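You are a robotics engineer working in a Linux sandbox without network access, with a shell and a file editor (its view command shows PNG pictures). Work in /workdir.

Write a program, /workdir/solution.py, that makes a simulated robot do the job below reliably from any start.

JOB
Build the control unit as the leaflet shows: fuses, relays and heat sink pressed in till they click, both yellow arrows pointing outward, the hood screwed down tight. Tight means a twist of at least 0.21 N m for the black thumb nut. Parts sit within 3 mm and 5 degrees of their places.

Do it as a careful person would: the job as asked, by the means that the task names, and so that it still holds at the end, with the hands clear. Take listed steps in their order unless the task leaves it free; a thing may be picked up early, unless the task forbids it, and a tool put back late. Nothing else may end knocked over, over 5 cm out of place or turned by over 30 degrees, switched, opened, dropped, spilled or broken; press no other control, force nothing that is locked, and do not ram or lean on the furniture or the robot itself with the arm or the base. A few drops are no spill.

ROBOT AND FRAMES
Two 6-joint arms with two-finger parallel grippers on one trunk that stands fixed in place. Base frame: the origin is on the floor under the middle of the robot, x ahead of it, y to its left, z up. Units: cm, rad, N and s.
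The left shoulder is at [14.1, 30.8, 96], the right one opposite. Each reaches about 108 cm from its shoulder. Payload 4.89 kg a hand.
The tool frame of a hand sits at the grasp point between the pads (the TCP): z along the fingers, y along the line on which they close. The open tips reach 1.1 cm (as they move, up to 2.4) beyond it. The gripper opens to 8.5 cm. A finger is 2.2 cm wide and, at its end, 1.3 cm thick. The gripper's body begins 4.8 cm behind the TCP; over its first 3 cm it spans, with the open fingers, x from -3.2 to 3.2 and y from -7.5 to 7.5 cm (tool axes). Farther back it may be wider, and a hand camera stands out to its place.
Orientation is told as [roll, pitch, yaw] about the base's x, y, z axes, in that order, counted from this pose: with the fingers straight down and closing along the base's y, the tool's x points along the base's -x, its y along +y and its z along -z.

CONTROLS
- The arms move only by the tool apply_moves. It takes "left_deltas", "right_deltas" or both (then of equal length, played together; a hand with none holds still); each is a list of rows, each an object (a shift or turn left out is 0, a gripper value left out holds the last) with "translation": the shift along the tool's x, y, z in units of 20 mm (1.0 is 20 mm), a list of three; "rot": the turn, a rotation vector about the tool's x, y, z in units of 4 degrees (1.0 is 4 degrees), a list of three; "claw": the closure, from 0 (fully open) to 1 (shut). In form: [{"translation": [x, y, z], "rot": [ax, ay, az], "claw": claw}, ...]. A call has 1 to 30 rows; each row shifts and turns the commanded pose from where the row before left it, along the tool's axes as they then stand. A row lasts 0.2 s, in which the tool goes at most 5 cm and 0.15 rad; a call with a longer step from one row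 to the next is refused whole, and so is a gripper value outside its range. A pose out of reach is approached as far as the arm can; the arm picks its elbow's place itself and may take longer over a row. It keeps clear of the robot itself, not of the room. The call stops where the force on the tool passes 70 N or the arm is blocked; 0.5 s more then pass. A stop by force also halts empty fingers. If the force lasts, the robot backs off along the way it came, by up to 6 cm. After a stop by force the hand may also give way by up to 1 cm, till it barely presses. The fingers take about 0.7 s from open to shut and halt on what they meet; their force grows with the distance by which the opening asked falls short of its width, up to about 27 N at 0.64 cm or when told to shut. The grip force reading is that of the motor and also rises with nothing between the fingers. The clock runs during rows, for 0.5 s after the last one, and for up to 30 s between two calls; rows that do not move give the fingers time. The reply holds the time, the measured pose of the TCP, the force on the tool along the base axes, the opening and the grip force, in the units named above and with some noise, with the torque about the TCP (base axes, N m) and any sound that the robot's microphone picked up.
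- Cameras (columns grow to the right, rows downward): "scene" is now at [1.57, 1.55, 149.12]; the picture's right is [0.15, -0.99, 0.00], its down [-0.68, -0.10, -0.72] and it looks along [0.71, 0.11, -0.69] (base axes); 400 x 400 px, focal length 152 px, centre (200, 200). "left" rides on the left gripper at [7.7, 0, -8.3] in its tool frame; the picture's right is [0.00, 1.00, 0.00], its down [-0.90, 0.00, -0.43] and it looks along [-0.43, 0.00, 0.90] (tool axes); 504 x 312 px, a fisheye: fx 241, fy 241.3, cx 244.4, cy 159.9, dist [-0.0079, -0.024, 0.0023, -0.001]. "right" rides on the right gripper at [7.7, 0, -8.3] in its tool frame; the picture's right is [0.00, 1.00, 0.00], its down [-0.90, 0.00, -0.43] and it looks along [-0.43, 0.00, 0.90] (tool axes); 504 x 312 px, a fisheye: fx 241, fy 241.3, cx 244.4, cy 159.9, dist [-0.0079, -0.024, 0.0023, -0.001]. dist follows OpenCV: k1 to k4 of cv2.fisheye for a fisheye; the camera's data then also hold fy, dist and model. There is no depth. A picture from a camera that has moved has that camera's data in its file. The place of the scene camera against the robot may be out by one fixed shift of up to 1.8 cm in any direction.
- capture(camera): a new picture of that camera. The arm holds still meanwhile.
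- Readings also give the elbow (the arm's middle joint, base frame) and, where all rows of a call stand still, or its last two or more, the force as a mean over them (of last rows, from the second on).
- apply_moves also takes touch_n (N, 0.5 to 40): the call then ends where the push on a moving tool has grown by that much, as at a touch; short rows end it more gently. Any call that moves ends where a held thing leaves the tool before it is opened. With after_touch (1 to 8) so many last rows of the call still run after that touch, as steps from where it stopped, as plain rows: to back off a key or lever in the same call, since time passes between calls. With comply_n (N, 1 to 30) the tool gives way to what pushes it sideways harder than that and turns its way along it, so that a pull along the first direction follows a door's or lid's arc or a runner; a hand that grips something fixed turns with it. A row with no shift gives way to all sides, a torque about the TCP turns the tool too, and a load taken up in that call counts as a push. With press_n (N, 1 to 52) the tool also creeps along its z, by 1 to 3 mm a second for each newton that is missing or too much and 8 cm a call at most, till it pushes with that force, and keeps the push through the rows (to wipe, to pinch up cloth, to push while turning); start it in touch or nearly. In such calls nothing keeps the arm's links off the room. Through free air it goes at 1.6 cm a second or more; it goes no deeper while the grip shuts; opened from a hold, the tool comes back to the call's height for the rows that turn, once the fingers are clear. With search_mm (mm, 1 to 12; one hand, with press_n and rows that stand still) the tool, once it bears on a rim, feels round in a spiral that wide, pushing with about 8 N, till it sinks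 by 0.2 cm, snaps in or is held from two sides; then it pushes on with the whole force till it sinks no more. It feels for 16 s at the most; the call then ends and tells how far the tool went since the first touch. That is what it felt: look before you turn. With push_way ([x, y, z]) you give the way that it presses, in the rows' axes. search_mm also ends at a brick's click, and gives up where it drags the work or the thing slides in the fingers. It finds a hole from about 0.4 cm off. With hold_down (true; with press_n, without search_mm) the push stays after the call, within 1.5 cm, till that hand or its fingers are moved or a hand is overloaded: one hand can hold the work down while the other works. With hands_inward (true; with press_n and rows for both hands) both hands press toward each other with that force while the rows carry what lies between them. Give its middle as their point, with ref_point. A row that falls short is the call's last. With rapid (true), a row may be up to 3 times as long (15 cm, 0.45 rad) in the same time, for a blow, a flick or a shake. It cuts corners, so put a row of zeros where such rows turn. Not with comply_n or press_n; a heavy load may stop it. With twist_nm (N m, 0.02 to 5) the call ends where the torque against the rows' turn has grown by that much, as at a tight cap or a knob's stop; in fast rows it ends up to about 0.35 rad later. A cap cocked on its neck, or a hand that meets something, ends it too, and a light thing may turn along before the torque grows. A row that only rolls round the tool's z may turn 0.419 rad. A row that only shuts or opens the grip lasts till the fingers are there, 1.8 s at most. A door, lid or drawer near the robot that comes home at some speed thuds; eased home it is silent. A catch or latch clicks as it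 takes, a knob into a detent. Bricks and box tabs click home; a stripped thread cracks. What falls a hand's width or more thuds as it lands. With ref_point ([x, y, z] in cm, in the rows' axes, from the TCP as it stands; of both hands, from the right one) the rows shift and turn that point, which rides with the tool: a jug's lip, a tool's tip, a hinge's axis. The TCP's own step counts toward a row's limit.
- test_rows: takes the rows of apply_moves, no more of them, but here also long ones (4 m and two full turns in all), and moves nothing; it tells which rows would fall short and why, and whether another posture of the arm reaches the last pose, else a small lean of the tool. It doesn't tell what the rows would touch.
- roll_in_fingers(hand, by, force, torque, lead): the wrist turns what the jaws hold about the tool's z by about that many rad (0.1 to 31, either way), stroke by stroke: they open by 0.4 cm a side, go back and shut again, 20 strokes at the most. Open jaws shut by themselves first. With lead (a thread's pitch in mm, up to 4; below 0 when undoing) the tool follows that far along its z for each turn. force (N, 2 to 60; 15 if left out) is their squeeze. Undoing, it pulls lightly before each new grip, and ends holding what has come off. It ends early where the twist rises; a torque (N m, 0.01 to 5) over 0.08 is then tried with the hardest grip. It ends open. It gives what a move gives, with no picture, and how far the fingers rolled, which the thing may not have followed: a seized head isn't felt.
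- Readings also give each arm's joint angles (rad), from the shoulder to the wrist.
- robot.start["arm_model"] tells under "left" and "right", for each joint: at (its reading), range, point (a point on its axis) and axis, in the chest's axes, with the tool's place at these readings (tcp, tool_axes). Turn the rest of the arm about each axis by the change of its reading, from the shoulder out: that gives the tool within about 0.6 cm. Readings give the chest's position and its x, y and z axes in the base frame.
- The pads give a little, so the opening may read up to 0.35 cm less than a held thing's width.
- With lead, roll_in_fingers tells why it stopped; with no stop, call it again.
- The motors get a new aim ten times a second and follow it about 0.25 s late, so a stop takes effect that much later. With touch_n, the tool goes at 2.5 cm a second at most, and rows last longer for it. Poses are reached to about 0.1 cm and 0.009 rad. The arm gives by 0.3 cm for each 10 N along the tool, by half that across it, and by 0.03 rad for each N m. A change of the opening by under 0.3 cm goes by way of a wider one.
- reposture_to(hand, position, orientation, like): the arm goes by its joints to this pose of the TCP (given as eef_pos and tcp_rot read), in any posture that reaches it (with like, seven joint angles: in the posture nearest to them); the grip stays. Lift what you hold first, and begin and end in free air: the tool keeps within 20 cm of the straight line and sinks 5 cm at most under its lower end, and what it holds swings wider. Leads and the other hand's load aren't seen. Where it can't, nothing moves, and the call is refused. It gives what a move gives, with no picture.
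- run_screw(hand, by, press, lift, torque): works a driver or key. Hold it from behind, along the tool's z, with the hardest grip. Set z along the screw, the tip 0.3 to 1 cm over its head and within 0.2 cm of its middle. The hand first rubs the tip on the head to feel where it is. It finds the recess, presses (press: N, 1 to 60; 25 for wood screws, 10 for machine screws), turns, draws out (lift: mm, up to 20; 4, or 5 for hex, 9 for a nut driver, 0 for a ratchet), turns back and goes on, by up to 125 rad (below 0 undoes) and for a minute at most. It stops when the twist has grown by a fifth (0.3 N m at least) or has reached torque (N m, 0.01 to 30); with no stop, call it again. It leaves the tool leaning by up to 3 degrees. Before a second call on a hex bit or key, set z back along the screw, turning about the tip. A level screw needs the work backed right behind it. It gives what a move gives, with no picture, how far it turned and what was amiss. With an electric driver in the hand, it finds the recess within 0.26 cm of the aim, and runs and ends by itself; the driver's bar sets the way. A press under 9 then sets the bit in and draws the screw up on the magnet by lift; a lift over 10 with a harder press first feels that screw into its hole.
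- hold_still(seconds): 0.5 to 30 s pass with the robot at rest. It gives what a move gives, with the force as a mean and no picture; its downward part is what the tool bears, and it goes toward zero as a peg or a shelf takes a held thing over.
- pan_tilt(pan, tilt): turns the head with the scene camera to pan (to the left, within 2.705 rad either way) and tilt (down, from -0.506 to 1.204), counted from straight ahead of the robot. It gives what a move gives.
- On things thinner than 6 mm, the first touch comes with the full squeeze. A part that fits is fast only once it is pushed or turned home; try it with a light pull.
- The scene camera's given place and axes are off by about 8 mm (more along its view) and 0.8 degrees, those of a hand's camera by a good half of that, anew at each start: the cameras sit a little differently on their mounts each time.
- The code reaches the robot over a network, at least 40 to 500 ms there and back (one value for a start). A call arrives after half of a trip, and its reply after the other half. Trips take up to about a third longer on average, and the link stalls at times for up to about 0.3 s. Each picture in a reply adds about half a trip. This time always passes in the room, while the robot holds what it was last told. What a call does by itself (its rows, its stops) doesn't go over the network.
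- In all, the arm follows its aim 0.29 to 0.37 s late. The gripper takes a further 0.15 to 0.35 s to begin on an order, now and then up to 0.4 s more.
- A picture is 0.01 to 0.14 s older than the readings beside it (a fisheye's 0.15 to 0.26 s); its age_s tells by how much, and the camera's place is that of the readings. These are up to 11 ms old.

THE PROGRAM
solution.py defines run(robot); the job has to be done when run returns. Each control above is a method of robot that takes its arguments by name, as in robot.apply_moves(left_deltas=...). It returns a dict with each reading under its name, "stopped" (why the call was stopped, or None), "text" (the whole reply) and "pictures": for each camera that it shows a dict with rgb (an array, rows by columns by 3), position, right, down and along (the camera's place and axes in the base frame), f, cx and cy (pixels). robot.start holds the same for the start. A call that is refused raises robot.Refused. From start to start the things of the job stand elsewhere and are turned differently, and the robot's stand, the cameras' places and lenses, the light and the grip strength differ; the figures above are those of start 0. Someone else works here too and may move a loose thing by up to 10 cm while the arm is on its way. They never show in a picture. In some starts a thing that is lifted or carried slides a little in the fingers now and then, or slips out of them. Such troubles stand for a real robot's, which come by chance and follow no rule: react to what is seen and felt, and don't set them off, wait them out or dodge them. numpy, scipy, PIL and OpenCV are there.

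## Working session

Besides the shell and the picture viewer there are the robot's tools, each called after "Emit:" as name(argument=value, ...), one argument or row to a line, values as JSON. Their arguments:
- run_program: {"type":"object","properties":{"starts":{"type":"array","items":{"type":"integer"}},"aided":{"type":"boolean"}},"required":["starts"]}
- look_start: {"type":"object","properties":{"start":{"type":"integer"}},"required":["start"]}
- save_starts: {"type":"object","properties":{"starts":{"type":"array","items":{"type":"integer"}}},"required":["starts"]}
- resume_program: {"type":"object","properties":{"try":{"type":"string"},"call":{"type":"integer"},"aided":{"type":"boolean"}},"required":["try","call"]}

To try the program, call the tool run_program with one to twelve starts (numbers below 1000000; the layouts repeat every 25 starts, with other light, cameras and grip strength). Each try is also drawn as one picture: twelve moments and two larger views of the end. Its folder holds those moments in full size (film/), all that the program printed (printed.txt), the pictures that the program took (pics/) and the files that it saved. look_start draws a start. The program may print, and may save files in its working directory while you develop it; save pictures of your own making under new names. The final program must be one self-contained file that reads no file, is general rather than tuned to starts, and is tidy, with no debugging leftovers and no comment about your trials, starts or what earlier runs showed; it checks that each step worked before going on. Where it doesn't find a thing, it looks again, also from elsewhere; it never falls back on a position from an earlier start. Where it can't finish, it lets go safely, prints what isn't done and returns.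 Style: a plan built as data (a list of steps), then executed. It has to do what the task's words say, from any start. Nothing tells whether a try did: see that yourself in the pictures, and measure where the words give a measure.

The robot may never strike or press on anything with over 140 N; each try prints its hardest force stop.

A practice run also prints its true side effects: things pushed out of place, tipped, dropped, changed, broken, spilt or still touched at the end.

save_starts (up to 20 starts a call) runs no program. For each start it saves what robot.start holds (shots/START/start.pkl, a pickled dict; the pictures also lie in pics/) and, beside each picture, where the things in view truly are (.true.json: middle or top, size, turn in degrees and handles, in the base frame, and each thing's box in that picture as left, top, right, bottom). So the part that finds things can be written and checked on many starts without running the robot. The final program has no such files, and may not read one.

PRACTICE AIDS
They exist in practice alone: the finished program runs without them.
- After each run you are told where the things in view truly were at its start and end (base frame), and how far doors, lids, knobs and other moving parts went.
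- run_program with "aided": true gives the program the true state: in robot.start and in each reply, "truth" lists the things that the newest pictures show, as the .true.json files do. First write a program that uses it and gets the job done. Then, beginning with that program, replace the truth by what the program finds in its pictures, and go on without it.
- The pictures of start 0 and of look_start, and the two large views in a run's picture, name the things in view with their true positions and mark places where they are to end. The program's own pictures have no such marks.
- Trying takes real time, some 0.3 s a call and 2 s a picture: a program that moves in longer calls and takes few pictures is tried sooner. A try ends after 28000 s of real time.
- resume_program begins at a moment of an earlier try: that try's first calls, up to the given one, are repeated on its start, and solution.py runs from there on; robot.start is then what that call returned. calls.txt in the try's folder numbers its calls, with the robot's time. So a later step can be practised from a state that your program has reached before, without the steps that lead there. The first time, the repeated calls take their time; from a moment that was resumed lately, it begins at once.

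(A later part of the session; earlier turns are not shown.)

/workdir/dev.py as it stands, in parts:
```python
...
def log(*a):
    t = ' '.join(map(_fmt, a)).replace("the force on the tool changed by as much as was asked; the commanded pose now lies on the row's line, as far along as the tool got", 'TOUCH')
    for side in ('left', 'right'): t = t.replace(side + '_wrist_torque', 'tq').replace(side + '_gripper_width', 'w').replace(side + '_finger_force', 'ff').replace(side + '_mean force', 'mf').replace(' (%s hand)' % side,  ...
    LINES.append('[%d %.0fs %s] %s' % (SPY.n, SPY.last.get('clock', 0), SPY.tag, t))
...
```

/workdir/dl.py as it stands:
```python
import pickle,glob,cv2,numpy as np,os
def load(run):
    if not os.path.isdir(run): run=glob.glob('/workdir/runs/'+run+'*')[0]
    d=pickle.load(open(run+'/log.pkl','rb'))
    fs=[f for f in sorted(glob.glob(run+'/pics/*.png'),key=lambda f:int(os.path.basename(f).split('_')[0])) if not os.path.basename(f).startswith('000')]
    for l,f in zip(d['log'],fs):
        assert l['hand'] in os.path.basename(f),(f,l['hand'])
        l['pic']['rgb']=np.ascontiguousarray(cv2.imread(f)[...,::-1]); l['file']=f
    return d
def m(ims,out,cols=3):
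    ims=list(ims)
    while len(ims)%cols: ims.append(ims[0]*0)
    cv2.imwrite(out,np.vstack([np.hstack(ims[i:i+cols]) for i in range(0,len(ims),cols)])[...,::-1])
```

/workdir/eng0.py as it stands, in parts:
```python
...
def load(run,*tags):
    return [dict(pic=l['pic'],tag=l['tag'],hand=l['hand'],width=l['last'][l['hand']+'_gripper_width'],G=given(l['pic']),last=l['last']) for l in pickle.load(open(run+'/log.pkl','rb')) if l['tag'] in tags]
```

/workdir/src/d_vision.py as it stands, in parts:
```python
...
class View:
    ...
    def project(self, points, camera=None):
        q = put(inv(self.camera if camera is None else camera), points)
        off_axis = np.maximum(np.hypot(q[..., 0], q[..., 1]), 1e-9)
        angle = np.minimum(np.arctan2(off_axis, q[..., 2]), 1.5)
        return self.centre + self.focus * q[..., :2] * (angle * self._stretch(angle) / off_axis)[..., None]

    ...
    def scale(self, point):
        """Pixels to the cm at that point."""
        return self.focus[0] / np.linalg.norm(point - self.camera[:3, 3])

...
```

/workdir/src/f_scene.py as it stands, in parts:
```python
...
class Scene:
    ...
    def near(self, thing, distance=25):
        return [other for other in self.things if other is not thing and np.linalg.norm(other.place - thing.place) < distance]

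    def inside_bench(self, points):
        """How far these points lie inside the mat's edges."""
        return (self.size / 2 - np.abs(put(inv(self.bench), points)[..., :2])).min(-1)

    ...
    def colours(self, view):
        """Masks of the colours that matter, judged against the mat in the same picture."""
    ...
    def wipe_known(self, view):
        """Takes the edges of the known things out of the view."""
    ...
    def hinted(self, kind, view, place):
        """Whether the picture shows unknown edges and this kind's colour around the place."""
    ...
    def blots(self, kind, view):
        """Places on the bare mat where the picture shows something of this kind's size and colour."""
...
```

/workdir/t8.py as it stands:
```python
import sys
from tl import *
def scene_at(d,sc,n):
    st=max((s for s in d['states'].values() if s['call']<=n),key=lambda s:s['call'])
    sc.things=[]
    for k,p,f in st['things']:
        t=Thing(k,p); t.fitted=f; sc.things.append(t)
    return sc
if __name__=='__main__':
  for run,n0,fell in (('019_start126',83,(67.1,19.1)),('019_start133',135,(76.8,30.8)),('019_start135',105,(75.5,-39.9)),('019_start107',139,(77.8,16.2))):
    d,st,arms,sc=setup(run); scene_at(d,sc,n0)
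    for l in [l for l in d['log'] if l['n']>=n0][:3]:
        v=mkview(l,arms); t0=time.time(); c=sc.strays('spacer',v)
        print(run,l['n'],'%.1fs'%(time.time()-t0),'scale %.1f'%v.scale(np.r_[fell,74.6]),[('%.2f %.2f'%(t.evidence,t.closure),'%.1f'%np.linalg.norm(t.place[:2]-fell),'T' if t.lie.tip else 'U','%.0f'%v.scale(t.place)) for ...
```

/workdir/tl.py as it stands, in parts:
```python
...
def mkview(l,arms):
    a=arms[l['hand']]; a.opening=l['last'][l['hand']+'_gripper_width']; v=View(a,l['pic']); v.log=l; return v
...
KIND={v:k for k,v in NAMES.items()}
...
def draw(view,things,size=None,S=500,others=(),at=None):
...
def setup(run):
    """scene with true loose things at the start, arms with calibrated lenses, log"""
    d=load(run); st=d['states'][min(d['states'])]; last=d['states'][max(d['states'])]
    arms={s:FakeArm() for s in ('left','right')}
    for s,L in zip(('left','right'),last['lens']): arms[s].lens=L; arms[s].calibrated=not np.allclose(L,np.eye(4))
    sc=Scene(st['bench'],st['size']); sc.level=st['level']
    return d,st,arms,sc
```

View /tmp/a.png

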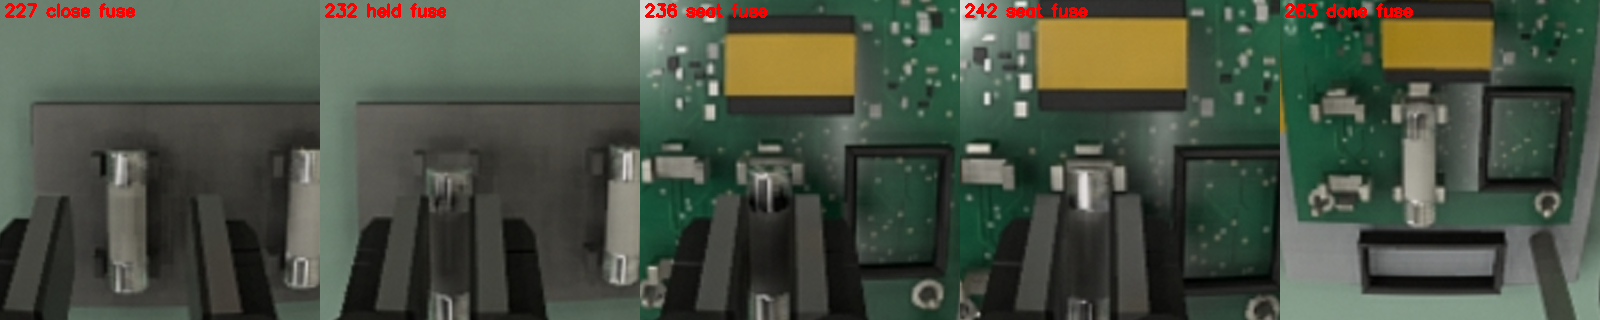

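```bash
cd /workdir; python - <<'E'
import pickle
d=pickle.load(open('runs/022_start101/log.pkl','rb'))
C=[c for c in d['calls'] if c['tag']=='seat fuse'][:8]
for c in C: r=c['r']; print(c['n'],{k:v for k,v in c['kw'].items() if k!='push_way'},r['left_eef_pos'],r['left_wrist_force'],r['left_gripper_width'])
E
for s in 103 104 106 109; do echo == $s; grep "strays [1-9]\|around\|fell\|identify" runs/022_start$s/dev.txt | grep -v "fan\|search\] strays . \[\]" | sed "s/{'name.*'centre'/c/; s/'size.*'yaw'/y/; s/'box.*}//" | cut -c1-200 | head -22; done
```

```text
168 {'left_deltas': 25} [74.22, 16.9, 80.51] [0.4, -0.1, 0.2] 1.01
170 {'left_deltas': 4} [74.21, 17.02, 80.51] [-0.5, -0.2, -0.3] 1.01
172 {'left_deltas': 11, 'touch_n': 4} [74.24, 16.93, 79.7] [0.3, -0.2, 0.1] 1.01
173 {'left_deltas': 12, 'press_n': 9} [74.27, 16.95, 79.55] [-2.6, 0.7, 8.6] 1.01
174 {'left_deltas': 12, 'press_n': 14} [74.27, 16.93, 79.18] [-2.7, -0.5, 13.7] 1.01
175 {'left_deltas': 3} [74.27, 16.93, 79.2] [-0.1, -0.3, -0.2] 1.43
176 {'left_deltas': 3} [74.24, 17.03, 80.89] [-0.1, -0.3, -1.0] 1.43
188 {'left_deltas': 30} [71.7, 16.86, 80.49] [-0.7, -0.7, 0.4] 0.99
== 103
[78 233s around spacer] fell c: [62.8, 27.9, 74.6], y: 79.0, 'tilt': 0, 'foot_top_z': [74.0, 75.2]} [70.672 31.967 80.928] [ -1.859 -11.875   0.555]
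[82 245s around spacer] strays 0 []
[82 245s around spacer] strays 45 []
[105 312s around spacer] strays 1 []
[105 312s around spacer] strays 7 []
[125 357s around spacer] fell c: [69.8, 9.6, 74.6], y: 40.0, 'tilt': 90, 'foot_top_z': [73.8, 75.3]} [74.988 10.085 76.987] [16.416 -4.897  0.555]
[129 369s around spacer] strays 0 []
[129 369s around spacer] strays 23 []
[156 437s around spacer] strays 0 []
[156 437s around spacer] strays 4 []
[171 472s search] strays 1 ['0.18 [70.3  9.3 74. ]', '0.16 [70.5  8.4 74. ]']
[177 488s examine spacer] identify ['[0 0] 0.26', '[0.  1.6] 0.35'] ['0.25', '0.31', '0.15', '0.29', '0.11', '0.27'] [69.793  9.491 74.045] Lie(spin=0, tip=1.5707963267948966) 0.000 TRUE [69.8, 9.6, 7
[197 546s around spacer] strays 1 ['0.51 [70.2  9.2 74. ]', '0.19 [70.2  9.2 74. ]']
[203 563s examine spacer] identify ['[0 0] 0.53', '[0.  1.6] 0.23'] ['0.58', '0.24', '0.27', '0.17', '0.21', '0.15'] [70.179  9.275 74.045] Lie(spin=0, tip=0) 0.000 TRUE [70.2, 9.2, 74.6] yaw 59.0 til
[220 607s around spacer] fell c: [67.8, 15.9, 0.6], y: -145.0, 'tilt': 90, 'foot_top_z': [-0.2, 1.3]} [78.718 20.102 80.524] [ 10.175  -6.9   -73.445]
[224 619s around spacer] strays 0 []
[224 619s around spacer] strays 45 []
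[310 805s around spacer] strays 0 []
[310 805s around spacer] strays 69 []
[415 1067s around spacer] strays 0 []
[415 1067s around spacer] strays 22 []
[500 1244s around spacer] strays 0 []
== 104
[97 234s around spacer] strays 0 []
[97 234s around spacer] strays 47 []
[109 268s seat spacer] fell c: [70.8, 36.8, 78.1], y: -128.0, 'tilt': 0, 'foot_top_z': [77.5, 78.7]} [70.754 37.092 81.039] [-5.731 -3.901  4.096]
[127 300s around spacer] strays 1 []
[127 300s around spacer] strays 1 []
[147 339s around spacer] fell c: [60.8, 7.1, 74.6], y: -104.0, 'tilt': 90, 'foot_top_z': [73.8, 75.3]} [64.917  9.258 76.146] [ 23.917 -13.972   0.596]
[151 350s around spacer] strays 0 []
[151 350s around spacer] strays 3 []
[172 391s around spacer] strays 4 []
[172 391s around spacer] strays 0 []
[198 446s around spacer] strays 1 []
[198 446s around spacer] strays 0 []
[266 573s around spacer] strays 0 []
[266 573s around spacer] strays 73 []
[406 843s around spacer] fell c: [72.9, 21.1, 75.3], y: -73.0, 'tilt': 90, 'foot_top_z': [74.5, 76.0]} [78.671 24.986 82.83 ] [ 9.967 -1.812  1.296]
[410 854s around spacer] strays 0 []
[410 854s around spacer] strays 45 []
[482 981s around spacer] strays 0 []
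[482 981s around spacer] strays 73 ['0.19 [73.  21.1 74.6]', '0.19 [73.  21.1 74.6]', '0.19 [73.  21.2 74.6]']
[488 1007s examine spacer] identify ['[0 0] 0.09', '[0.  1.6] 0.12', '[0 0] 0.13', '[0.  1.6] 0.20'] ['0.10', '0.13', '0.14', '0.17', '0.12', '0.09', '0.11', '0.17', '0.06', '0.07', '0.03', '0.09'] [7
== 106
[188 515s search] strays 3 ['0.44 [86.8 11.4 74. ]', '0.27 [85.1 11.5 74. ]', '0.26 [85.1 11.5 74. ]', '0.19 [85.1 11.5 74. ]']
[524 1514s search] fell c: [87.5, -18.4, 78.7], y: 103.0, 'tilt': 0, 'foot_top_z': [74.0, 83.4], 'handles': [[87.5, -18.4, 82.6]]} [ 87.126 -16.701  77.837] [39.406 12.732  4.657]
[593 1666s around nut] strays 3 []
[593 1666s around nut] strays 35 []
== 109
[201 457s around fuse] fell c: [84.6, -30.0, 77.1], y: -37.0, 'tilt': 135, 'foot_top_z': [76.3, 77.8]} [ 82.523 -34.275  81.141] [2.056 3.959 3.006]
[205 468s around fuse] strays 0 []
[205 468s around fuse] strays 63 []
[229 542s around fuse] strays 0 []
[229 542s around fuse] strays 29 []
[287 669s around fuse] strays 0 []
[287 669s around fuse] strays 83 []
```

```bash
cd /workdir; cat > t10.py <<'E'
from tl import *
from t8 import scene_at
_c={}
def ctx(run,n):
    """scene as at call n (loose things that the truth no longer shows near their place are left out), views from n on"""
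    if run not in _c: _c[run]=setup('022_start%d'%run if isinstance(run,int) else run)
    d,st,arms,sc=_c[run]; scene_at(d,sc,n)
    return sc,lambda k: mkview(min(d['log'],key=lambda l:abs(l['n']-k)),arms),d
def tr(v,kind,near):
    c=[t for t in v.log['truth'] or [] if KIND.get(t['name'])==kind]
    return min(c,key=lambda t:np.linalg.norm(np.array(t['centre'][:2])-near[:2])) if c else None
E
timeout 300 python - <<'E'
from t10 import *
ims=[]
for run,ns,kind,P in ((103,(78,80,82),'spacer',(62.8,27.9,74.6)),(103,(125,127,129),'spacer',(69.8,9.6,74.6)),(103,(173,175,177),'spacer',(69.8,9.6,74.6)),(104,(484,486,488),'spacer',(72.9,21.1,75.3)),(104,(147,149,151),'spacer',(60.8,7.1,74.6)),(109,(201,203,205),'fuse',(84.6,-30,77.1))):
    sc,V,d=ctx(run,ns[0]); P=np.array(P)
    for n in ns:
        v=V(n); uv=v.project(P); im=draw(v,[],size=26 if kind=='spacer' else 40,S=260,at=uv); cv2.putText(im,'%d %d s%.0f'%(run,v.log['n'],v.scale(P)),(4,16),0,0.5,(255,0,0),2); ims.append(im)
m(ims,'/tmp/a.png',6)
E
```

```text
(no output)
```

View /tmp/a.png

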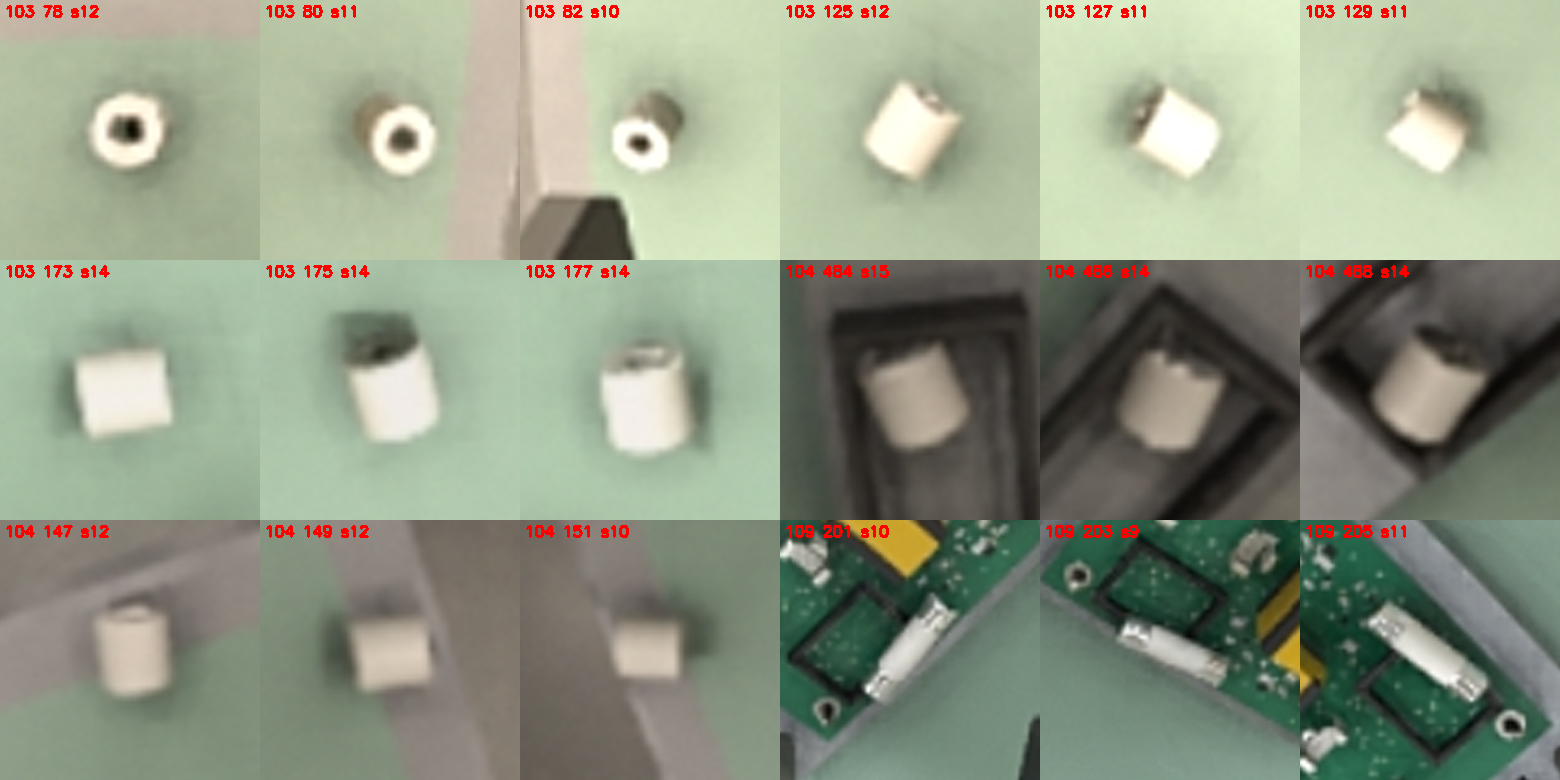

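```bash
cd /workdir; timeout 300 python - <<'E'
from t10 import *
ims=[]
for run,ns,kind,P in ((103,(78,80,82),'spacer',(62.8,27.9,74.6)),(103,(125,127,129),'spacer',(69.8,9.6,74.6)),(103,(173,175,177),'spacer',(69.8,9.6,74.6)),(104,(484,486,488),'spacer',(72.9,21.1,75.3)),(104,(147,149,151),'spacer',(60.8,7.1,74.6)),(109,(201,203,205),'fuse',(84.6,-30,77.1))):
    sc,V,d=ctx(run,ns[0]); P=np.array(P)
    sc.things=[t for t in sc.things if t.kind!=kind or t.fitted]
    for n in ns:
        v=sc.wipe_known(V(n)); uv=v.project(P); c=sc.colours(v)
        rgb=v.data['rgb'].copy(); rgb[c['white']]=(0,0,255); rgb[v.edges]=(rgb[v.edges]*0.4+(150,0,0)).astype(np.uint8); rgb[~c['seen']]//=2; v.data=dict(v.data,rgb=rgb)
        print(run,n,[p.round(1).tolist() for p in sc.blots(kind,v)],sc.hinted(kind,v,P-(0,0,0.6)),'%.1f'%sc.inside_bench(P))
        im=draw(v,[],size=26 if kind=='spacer' else 40,S=260,at=uv); ims.append(im)
m(ims,'/tmp/a.png',6)
E
```

```text
103 78 [] True 2.7
103 80 [] True 2.7
103 82 [] True 2.7
103 125 [] True 9.3
103 127 [] True 9.3
103 129 [] True 9.3
103 173 [[69.5, 9.5, 74.0]] True 9.3
103 175 [[70.1, 9.3, 74.0]] True 9.3
103 177 [[69.7, 9.8, 74.0]] True 9.3
104 484 [] True 11.7
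104 486 [] True 11.7
104 488 [] True 11.7
104 147 [] True -0.3
104 149 [] True -0.3
104 151 [] True -0.3
109 201 [] True 17.0
109 203 [] True 17.0
109 205 [] True 17.0
```

View /tmp/a.png

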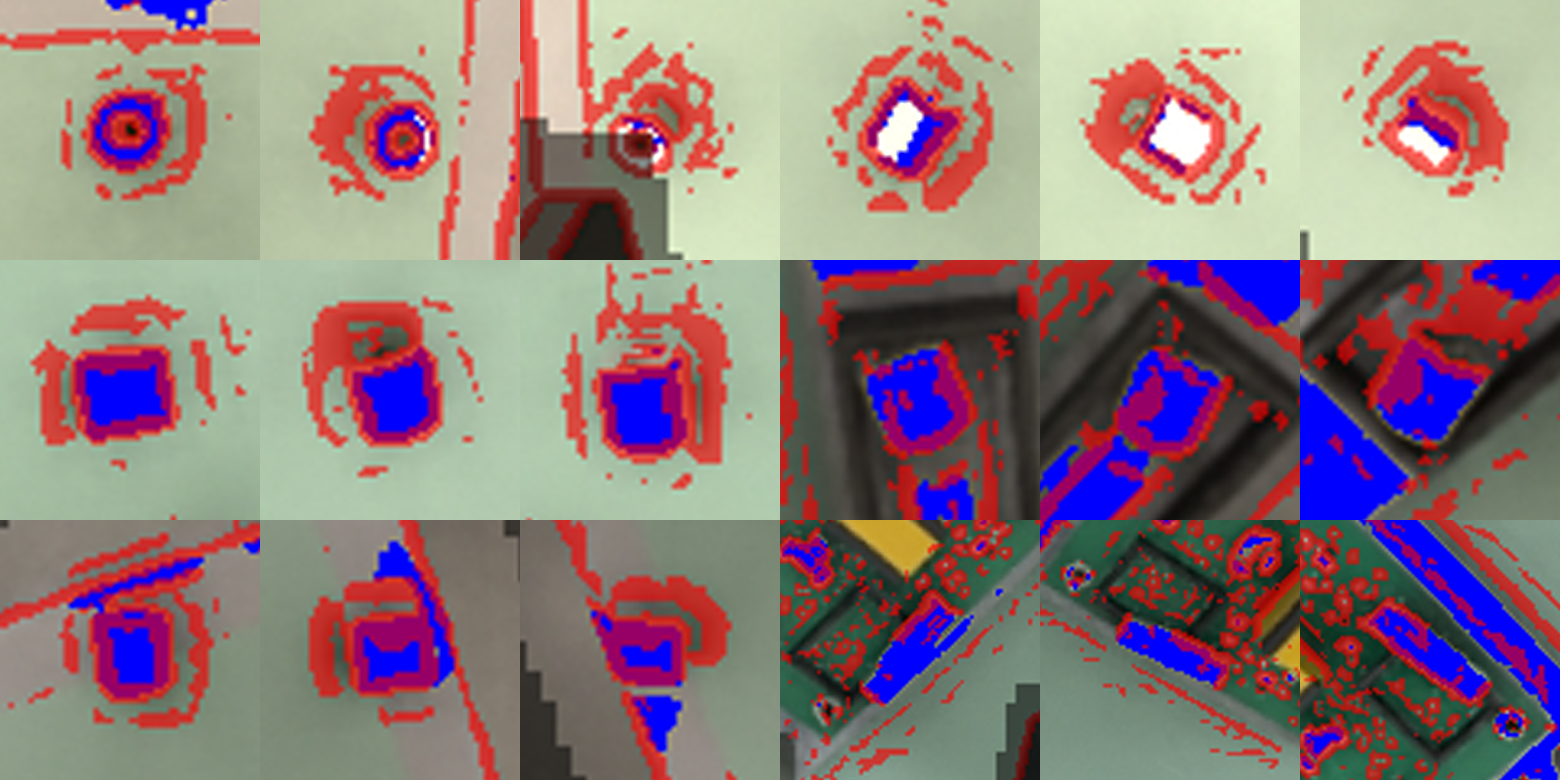

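```bash
cd /workdir; ls; wc -l src/*; cat src/a_geom.py src/b_shape.py src/c_parts.py
```

```text
ba0.py
bias.py
build.py
dev.py
dl.py
dr.py
ds.py
ed.py
eng0.py
err.py
exp.txt
exp1.py
ins.py
lib0.py
lib1.py
m1.py
m2.py
m3.py
m4.py
m5.py
mont.py
old
pics
pv.py
runs
shots
show.py
slides.py
solution.py
src
start0
t1.py
t10.py
t2.py
t3.py
t4.py
t5.py
t6.py
t7.py
t8.py
t9.py
tab.py
tl.py
   88 src/a_geom.py
  152 src/b_shape.py
  160 src/c_parts.py
  203 src/d_vision.py
  163 src/e_arm.py
  387 src/f_scene.py
  109 src/g_plan.py
  101 src/h_pilot.py
  190 src/i_scout.py
  370 src/j_builder.py
 1923 total
import collections
import copy
import functools
import itertools

import cv2
import numpy as np
from scipy.ndimage import maximum_filter1d
from scipy.spatial.transform import Rotation

# ---------------------------------------------------------------- geometry

inv = np.linalg.inv
DOWN = np.diag([-1.0, 1.0, -1.0])        # the tool's axes with the fingers straight down


def turn(vector):
    """The rotation matrix of a rotation vector."""
    return cv2.Rodrigues(np.asarray(vector, float))[0]


def frame(position=(0, 0, 0), rotation=None):
    T = np.eye(4)
    T[:3, 3] = position
    if rotation is not None:
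        T[:3, :3] = rotation
    return T


def flat(x, y, z, yaw=0.0):
    """The frame of something that stands upright."""
    return frame((x, y, z), turn((0, 0, yaw)))


def raised(T, height):
    return frame((0, 0, height)) @ T


def at_height(T, z):
    return raised(T, z - T[2, 3])


def turned(T, angles):
    """T, turned about the vertical through its origin by each of these angles."""
    return [frame(T[:3, 3], turn((0, 0, angle)) @ T[:3, :3]) for angle in angles]


def nudge(six):
    return frame(six[:3], turn(six[3:6]))


def put(T, points):
    return np.asarray(points, float) @ T[:3, :3].T + T[:3, 3]


def wrap(angle, period=2 * np.pi):
    return (angle + period / 2) % period - period / 2


def heading(T):
    return float(np.arctan2(-T[0, 1], T[1, 1]))


def slant(T):
    """The angle between T's z axis and the vertical."""
    return np.arccos(np.clip(abs(T[2, 2]), 0, 1))


def unit(angle):
    return np.array([np.cos(angle), np.sin(angle)])


def hand_axes(yaw, lean=(0.0, 0.0)):
    """Tool axes for a turn about the vertical and a lean of the fingers toward (x, y), in rad."""
    return turn((lean[1], -lean[0], 0)) @ turn((0, 0, yaw)) @ DOWN


def yaw_and_lean(R):
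    along = R[:3, 2]
    level = np.hypot(along[0], along[1])
    lean = along[:2] * (np.arctan2(level, -along[2]) / level if level > 1e-9 else 1.0)
    return heading(turn((lean[1], -lean[0], 0)).T @ R[:3, :3] @ DOWN), lean


def pose_error(T, goal):
    """Shift and rotation vector (base axes) that take T to goal."""
    return np.r_[goal[:3, 3] - T[:3, 3], Rotation.from_matrix(goal[:3, :3] @ T[:3, :3].T).as_rotvec()]



# ---------------------------------------------------------------- shapes

class Shape:
    """The edges that a thing shows in a picture, and the convex solids that it fills."""

    FACES = 10

    def __init__(self, gap=0.15):
        self.gap = gap
        self.points, self.tangents = np.zeros((0, 3)), np.zeros((0, 3))
        self.tubes = []
        self.normals, self.offsets = np.zeros((0, self.FACES, 3)), np.zeros((0, self.FACES))
        self.balls = np.zeros((0, 4))
        self.extent, self.bottom = np.zeros(3), 0.0

    def _edge(self, points, tangents):
        self.points = np.r_[self.points, points]
        self.tangents = np.r_[self.tangents, np.broadcast_to(tangents, points.shape)]
        return self

    def _spread(self, length):
        count = max(1, round(length / self.gap))
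        trim = min(0.12, length / 4)
        return trim + (np.arange(count)[:, None] + 0.5) / count * (length - 2 * trim)

    def line(self, a, b):
        way = np.subtract(b, a, dtype=float)
        length = np.linalg.norm(way)
        return self._edge(a + self._spread(length) * way / length, way / length)

    def outline(self, *corners):
        for a, b in zip(corners, corners[1:] + corners[:1]):
            self.line(a, b)
        return self

    def rect(self, x, y, size_x, size_y, z):
        return self.outline(*[(x + i * size_x / 2, y + j * size_y / 2, z) for i, j in CORNERS])

    def circle(self, middle, radius, axis=2):
        count = max(12, round(2 * np.pi * radius / self.gap))
        cos, sin = unit(np.arange(count)[:, None] * 2 * np.pi / count)
        u, v, _ = np.roll(np.eye(3), 2 - axis, axis=0)
        return self._edge(middle + radius * (cos * u + sin * v), cos * v - sin * u)

    def solid(self, normals, offsets):
        index = np.arange(self.FACES) % len(offsets)
        self.normals = np.r_[self.normals, [np.asarray(normals, float)[index]]]
        self.offsets = np.r_[self.offsets, [np.asarray(offsets, float)[index]]]
        return self

    def _fill(self, low, high):
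        """Balls that stand for the block from low to high when it is the one that moves."""
        size = np.subtract(high, low)
        self.extent, self.bottom = np.abs([self.extent, low, high]).max(0), min(self.bottom, low[2])
        radius = np.clip(size.min() / 2, 0.3, 1.5)
        lines = [np.linspace(a + radius, b - radius, int(np.ceil((b - a) / radius / 1.2 - 0.7))) if b - a > 2.01 * radius
                 else [(a + b) / 2] for a, b in zip(low, high)]
        middles = np.stack(np.meshgrid(*lines), -1).reshape(-1, 3)
        self.balls = np.r_[self.balls, np.c_[middles, np.full(len(middles), radius)]]

    def block(self, x, y, size_x, size_y, bottom, top):
        low, high = np.array([x - size_x / 2, y - size_y / 2, bottom]), np.array([x + size_x / 2, y + size_y / 2, top])
        self._fill(low, high)
        return self.solid(np.r_[np.eye(3), -np.eye(3)], np.r_[high, -low])

    def box(self, x, y, size_x, size_y, bottom, top):
        for i, j in CORNERS:
            self.line(*[(x + i * size_x / 2, y + j * size_y / 2, z) for z in (bottom, top)])
        return self.block(x, y, size_x, size_y, bottom, top).rect(x, y, size_x, size_y, top).rect(x, y, size_x, size_y, bottom)

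    def rod(self, foot, radius, length, axis=2, rims=(0, 1)):
        foot = np.array(foot, float)
        u, v, w = np.roll(np.eye(3), 2 - axis, axis=0)
        cos, sin = unit(np.arange(8)[:, None] * np.pi / 4)
        normals = np.r_[cos * u + sin * v, [w, -w]]
        self._fill(foot - radius * (u + v), foot + radius * (u + v) + length * w)
        self.solid(normals, normals @ foot + np.r_[[0.92 * radius] * 8, length, 0])
        self.tubes.append((foot + self._spread(length) * w, w, radius))
        for rim in rims:
            self.circle(foot + rim * length * w, radius, axis)
        return self

    def moved(self, T):
        shape, R = copy.copy(self), T[:3, :3]
        shape.points, shape.tangents, shape.normals = put(T, self.points), self.tangents @ R.T, self.normals @ R.T
        shape.tubes = [(put(T, spine), R @ axis, radius) for spine, axis, radius in self.tubes]
        shape.offsets = self.offsets + shape.normals @ T[:3, 3]
        shape.balls = np.c_[put(T, self.balls[:, :3]), self.balls[:, 3]]
        shape.extent = np.abs(shape.points).max(0)
        return shape

    def edges(self, eye):
        """Edge points and their directions, with the outlines that round parts have from eye."""
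        points, tangents = [self.points], [self.tangents]
        for spine, axis, radius in self.tubes:
            way = eye - spine[0]
            way -= axis * (way @ axis)
            distance = max(np.linalg.norm(way), radius * 1.01)
            share = radius / distance
            for side in (-1, 1):
                points.append(spine + share * (share * way + side * np.sqrt(1 - share ** 2) * np.cross(axis, way)))
                tangents.append(np.broadcast_to(axis, spine.shape))
        return np.vstack(points), np.vstack(tangents)

    def _heights(self, points):
        return (self.normals.reshape(-1, 3) @ points.T).reshape(*self.offsets.shape, -1) - self.offsets[..., None]

    def hides(self, points, eye, grow=-0.01):
        """Which points lie behind a solid as seen from eye."""
        at_point, at_eye = self._heights(points) - grow, self._heights(eye[None]) - grow
        with np.errstate(divide="ignore", invalid="ignore"):
            crossing = at_point / (at_point - at_eye)
        enter = np.where(at_point > 0, np.where(at_eye > 0, 2, crossing), 0).max(1)
        leave = np.where((at_eye > 0) & (at_point <= 0), crossing, 1).min(1)
        return (enter < leave).any(0)

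    def distance(self, points):
        """A lower bound on each point's distance from the solids."""
        return self._heights(points).max(1).min(0)


CORNERS = ((-1, -1), (1, -1), (1, 1), (-1, 1))
FULL_OPENING = 8.5
CAMERA_MOUNT = frame((7.69, 0, -8.3), np.array([[0, 1, 0], [-0.9027, 0, -0.4303], [-0.4303, 0, 0.9027]]).T)


def fingertip(opening):
    """How far the fingertips reach beyond the TCP at this opening."""
    return np.sqrt(5.75 ** 2 - (opening / 2 - 0.57) ** 2) - 3.3


@functools.lru_cache(None)
def finger_shape(millimetres):
    """Pads, links and knuckles at an opening, in the tool frame."""
    opening = millimetres / 10
    tip, shape = fingertip(opening), Shape()
    for side in (-1, 1):
        shape.block(0, side * (opening / 2 + 0.5), 2.2, 1.0, tip - 4, tip)
        shape.block(0, side * (opening / 2 + 1.2), 1.8, 1.0, tip - 4, tip - 0.9)
        shape.block(0, side * (opening / 2 + 1.9), 3.9, 3.8, tip - 8, tip - 3.6)
        shape.block(0, side * (opening / 4 + 4.0), 2.6, 2.8, -8, tip - 4.4)
    return shape.block(0, 0, 6.4, 7.6, -8, -4.8)


@functools.lru_cache(None)
def hand_balls(millimetres):
    """Balls (x, y, z, radius) that stand for the whole hand, in the tool frame."""
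    wrist = [(0, 0, z, 4.2) for z in np.arange(-10, -29, -3.0)]
    camera = [(x, y, z, 2.4) for x, z in ((8.0, -9.5), (5.0, -11.5)) for y in (-1, 1)]
    return np.r_[finger_shape(millimetres).balls, wrist, camera]


# ---------------------------------------------------------------- the things of the job

PLATE_TOP, SPACER_HEIGHT, BOARD_TOP, HOOD_TOP, HANDLE_HEIGHT = 0.63, 1.2, 0.16, 5.76, 8.57
STUDS = [(6.0 * i, 4.0 * j) for i, j in CORNERS]
PILLARS = [(-8.8, -4.4), (8.8, 4.4)]
RELAY_SOCKETS = [(-4.9, 2.0), (-4.9, -2.0)]
FUSE_CLIPS = [(3.6, -0.5), (3.6, -3.0)]
SINK_SOCKET, FAN_POCKET, INLET_POCKET = (3.4, 2.9), (-9.8, 0.0), (9.6, 0.0)
PITCH, THREAD = 0.1, 0.62        # a nut's way for each turn, and in all
TWIST = 0.3                      # N m; the job asks for 0.21 at least


def socket(shape, place, size_x, size_y, bottom, top, wall=0.3):
    x, y = place
    for side in (-1, 1):
        shape.block(x + side * (size_x - wall) / 2, y, wall, size_y, bottom, top)
        shape.block(x, y + side * (size_y - wall) / 2, size_x, wall, bottom, top)
    shape.rect(x, y, size_x, size_y, top).rect(x, y, size_x, size_y, bottom)
    for z in (bottom, top):
        shape.rect(x, y, size_x - 2 * wall, size_y - 2 * wall, z)


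def chassis_shape():
    shape = Shape(0.3).block(0, 0, 22.5, 12.5, 0, PLATE_TOP).rect(0, 0, 22.5, 12.52, PLATE_TOP)
    shape.rect(0, 0, 8.03, 1.42, PLATE_TOP).rect(0, -5.79, 8.0, 0.95, PLATE_TOP)
    for x, y in STUDS:
        shape.rod((x, y, PLATE_TOP), 0.19, 2.1, rims=())
    for x, y in PILLARS:
        shape.rod((x, y, PLATE_TOP), 0.49, 5.52).rod((x, y, 6.15), 0.29, 1.65, rims=(1,))
    socket(shape, FAN_POCKET, 2.17, 5.66, PLATE_TOP, 1.72)
    socket(shape, INLET_POCKET, 2.62, 5.66, PLATE_TOP, 1.56)
    return shape


def board_shape():
    shape = Shape(0.2).block(0, 0, 14, 10, 0, BOARD_TOP).rect(0, 0, 14, 10, BOARD_TOP)
    shape.block(-0.6, 0, 2.2, 2.8, BOARD_TOP, 2.72).rect(-0.6, 0, 2.2, 2.8, 2.72)
    for x in (-1.26, 0.06):
        shape.line((x, -1.3, 2.72), (x, 1.3, 2.72))
    for x, y in STUDS:
        shape.circle((x, y, BOARD_TOP), 0.47)
    for place in RELAY_SOCKETS:
        socket(shape, place, 3.5, 2.8, BOARD_TOP, 0.73)
    socket(shape, SINK_SOCKET, 3.68, 2.86, BOARD_TOP, 0.62)
    for x, y in FUSE_CLIPS:
        for side in (-1, 1):
            shape.block(x + side * 1.45, y, 0.6, 1.7, BOARD_TOP, 1.04)
    return shape


def fuse_shape():
    shape = Shape(0.12).rod((-1.9, 0, 0), 0.5, 3.8, axis=0)
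    return shape.circle((-1, 0, 0), 0.51, axis=0).circle((1, 0, 0), 0.51, axis=0)


def sink_shape():
    shape = Shape(0.2).block(0, 0, 3.0, 2.2, 0, 2.45).rect(0, 0, 3.0, 2.2, 0)
    for x in np.linspace(-1.41, 1.41, 8):
        shape.rect(x, 0, 0.18, 2.2, 2.45)
    for i, j in CORNERS:
        shape.line((i * 1.5, j * 1.1, 0), (i * 1.5, j * 1.1, 2.45))
    return shape


def arrowed_box(size_x, size_y, height, tail, point):
    return Shape().box(0, 0, size_x, size_y, 0, height).outline((tail, -0.71, height), (point, 0, height), (tail, 0.71, height))


def hood_shape():
    shape = Shape(0.3).block(0, 0, 22.55, 12.5, 0, HOOD_TOP).rect(0, 0, 22.55, 12.5, HOOD_TOP)
    for i, j in CORNERS:
        shape.line((i * 11.27, j * 6.25, 0), (i * 11.27, j * 6.25, HOOD_TOP))
    for side, (x, y) in zip((-1, 1), PILLARS):
        shape.line((-11.27, side * 6.25, 0), (11.27, side * 6.25, 0))
        shape.circle((x, y, HOOD_TOP), 0.77).circle((x, y, HOOD_TOP), 0.37)
        shape.rod((side * 4.5, 0, HOOD_TOP), 0.56, 1.7, rims=()).block(side * 4.2, 0, 1.7, 1.1, 7.5, 9.1)
    return shape.rod((-3.3, 0, HANDLE_HEIGHT), 0.56, 6.6, axis=0, rims=())


def leaflet_shape():
    slope = np.array([0, -26.5, 13.4]) / 29.7
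    shape = Shape(1.0).outline((-21, 0, 0.05), (21, 0, 0.05), (21, 13.4, 26.5), (-21, 13.4, 26.5))
    shape.extent = np.array([21, 19.3, 26.5])
    return shape.solid([slope, (1, 0, 0), (-1, 0, 0), (0, 1, 0), (0, 0, 1), (0, 0, -1)], [0, 21, 21, 19.3, 26.5, 0])


SHAPES = {
    "chassis": chassis_shape(),
    "board": board_shape(),
    "hood": hood_shape(),
    "leaflet": leaflet_shape(),
    "rest": Shape(0.3).block(0, 0, 6.1, 10, 0, 0.2).rect(0, 0, 6.1, 10, 0.2),
    "fuse": fuse_shape(),
    "sink": sink_shape(),
    "relay": Shape().box(0, 0, 2.77, 2.08, 0, 2.44),
    "inlet": arrowed_box(1.96, 4.92, 3.21, -0.3, 0.77),
    "fan": arrowed_box(1.47, 4.95, 4.96, -0.42, 0.64),
    "spacer": Shape(0.1).rod((0, 0, 0), 0.59, 1.1).circle((0, 0, 1.1), 0.26).circle((0, 0, 0), 0.26),
    "nut": Shape().rod((0, 0, 0.65), 1.37, 1.19).rod((0, 0, 0), 0.76, 0.65).circle((0, 0, 1.84), 0.31).circle((0, 0, 0), 0.31),
}

# The smallest turn about the vertical after which a thing looks the same; 0 for round ones.
PERIOD = {"hood": np.pi, "rest": np.pi, "fuse": np.pi, "sink": np.pi, "relay": np.pi, "spacer": 0.0, "nut": 0.0}
ARROWED = ("inlet", "fan")

# The height of the surface on which a falling part may land.
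DECKS = {"chassis": PLATE_TOP, "board": BOARD_TOP, "hood": HOOD_TOP, "rest": 0.2}

# How a part lies: its turn about its own axis, and the angle by which it has then tipped over toward x.
Lie = collections.namedtuple("Lie", "spin tip")

QUARTER = np.pi / 2
UPRIGHT = Lie(0, 0)
TOPPLED = {
    "spacer": [Lie(0, QUARTER)],
    "nut": [Lie(0, 0.82), Lie(0, QUARTER), Lie(0, np.pi)],
    **{kind: [Lie(0, QUARTER), Lie(QUARTER, QUARTER), Lie(0, np.pi)] for kind in ("sink", "relay", "inlet", "fan")},
}


def tipped(kind, lie):
    """The part's own frame, in the level frame under its middle when it lies so."""
    if lie == UPRIGHT:
        return np.eye(4)
    R = turn((0, lie.tip, 0)) @ turn((0, 0, lie.spin))
    points = SHAPES[kind].points @ R.T
    return frame(-np.r_[(points.min(0) + points.max(0))[:2] / 2, points[:, 2].min()], R)


@functools.lru_cache(None)
def shape_of(kind, lie):
    return SHAPES[kind] if lie == UPRIGHT else SHAPES[kind].moved(tipped(kind, lie))


def period_of(kind, lie):
    if lie.tip % np.pi == 0:
        return PERIOD.get(kind, 2 * np.pi)
    return np.pi if kind == "spacer" else 2 * np.pi


class Thing:
    def __init__(self, kind, pose, lie=UPRIGHT):
        self.kind, self.pose, self.lie = kind, pose, lie
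        self.shape, self.period = shape_of(kind, lie), period_of(kind, lie)
        self.fitted = False
        self.evidence = 0.0           # its best edge match
        self.detail = 0.0             # pixels to the cm in the picture that its pose is from

    @property
    def place(self):
        return self.pose[:3, 3]

    def at(self, pose):
        return Thing(self.kind, pose, self.lie)

    def covers(self, point, margin=0.3):
        (x, y, _), (length, width, _) = put(inv(self.pose), point), self.shape.extent + margin
        return abs(x) < length and (0 if self.kind == "leaflet" else -width) < y < width
```

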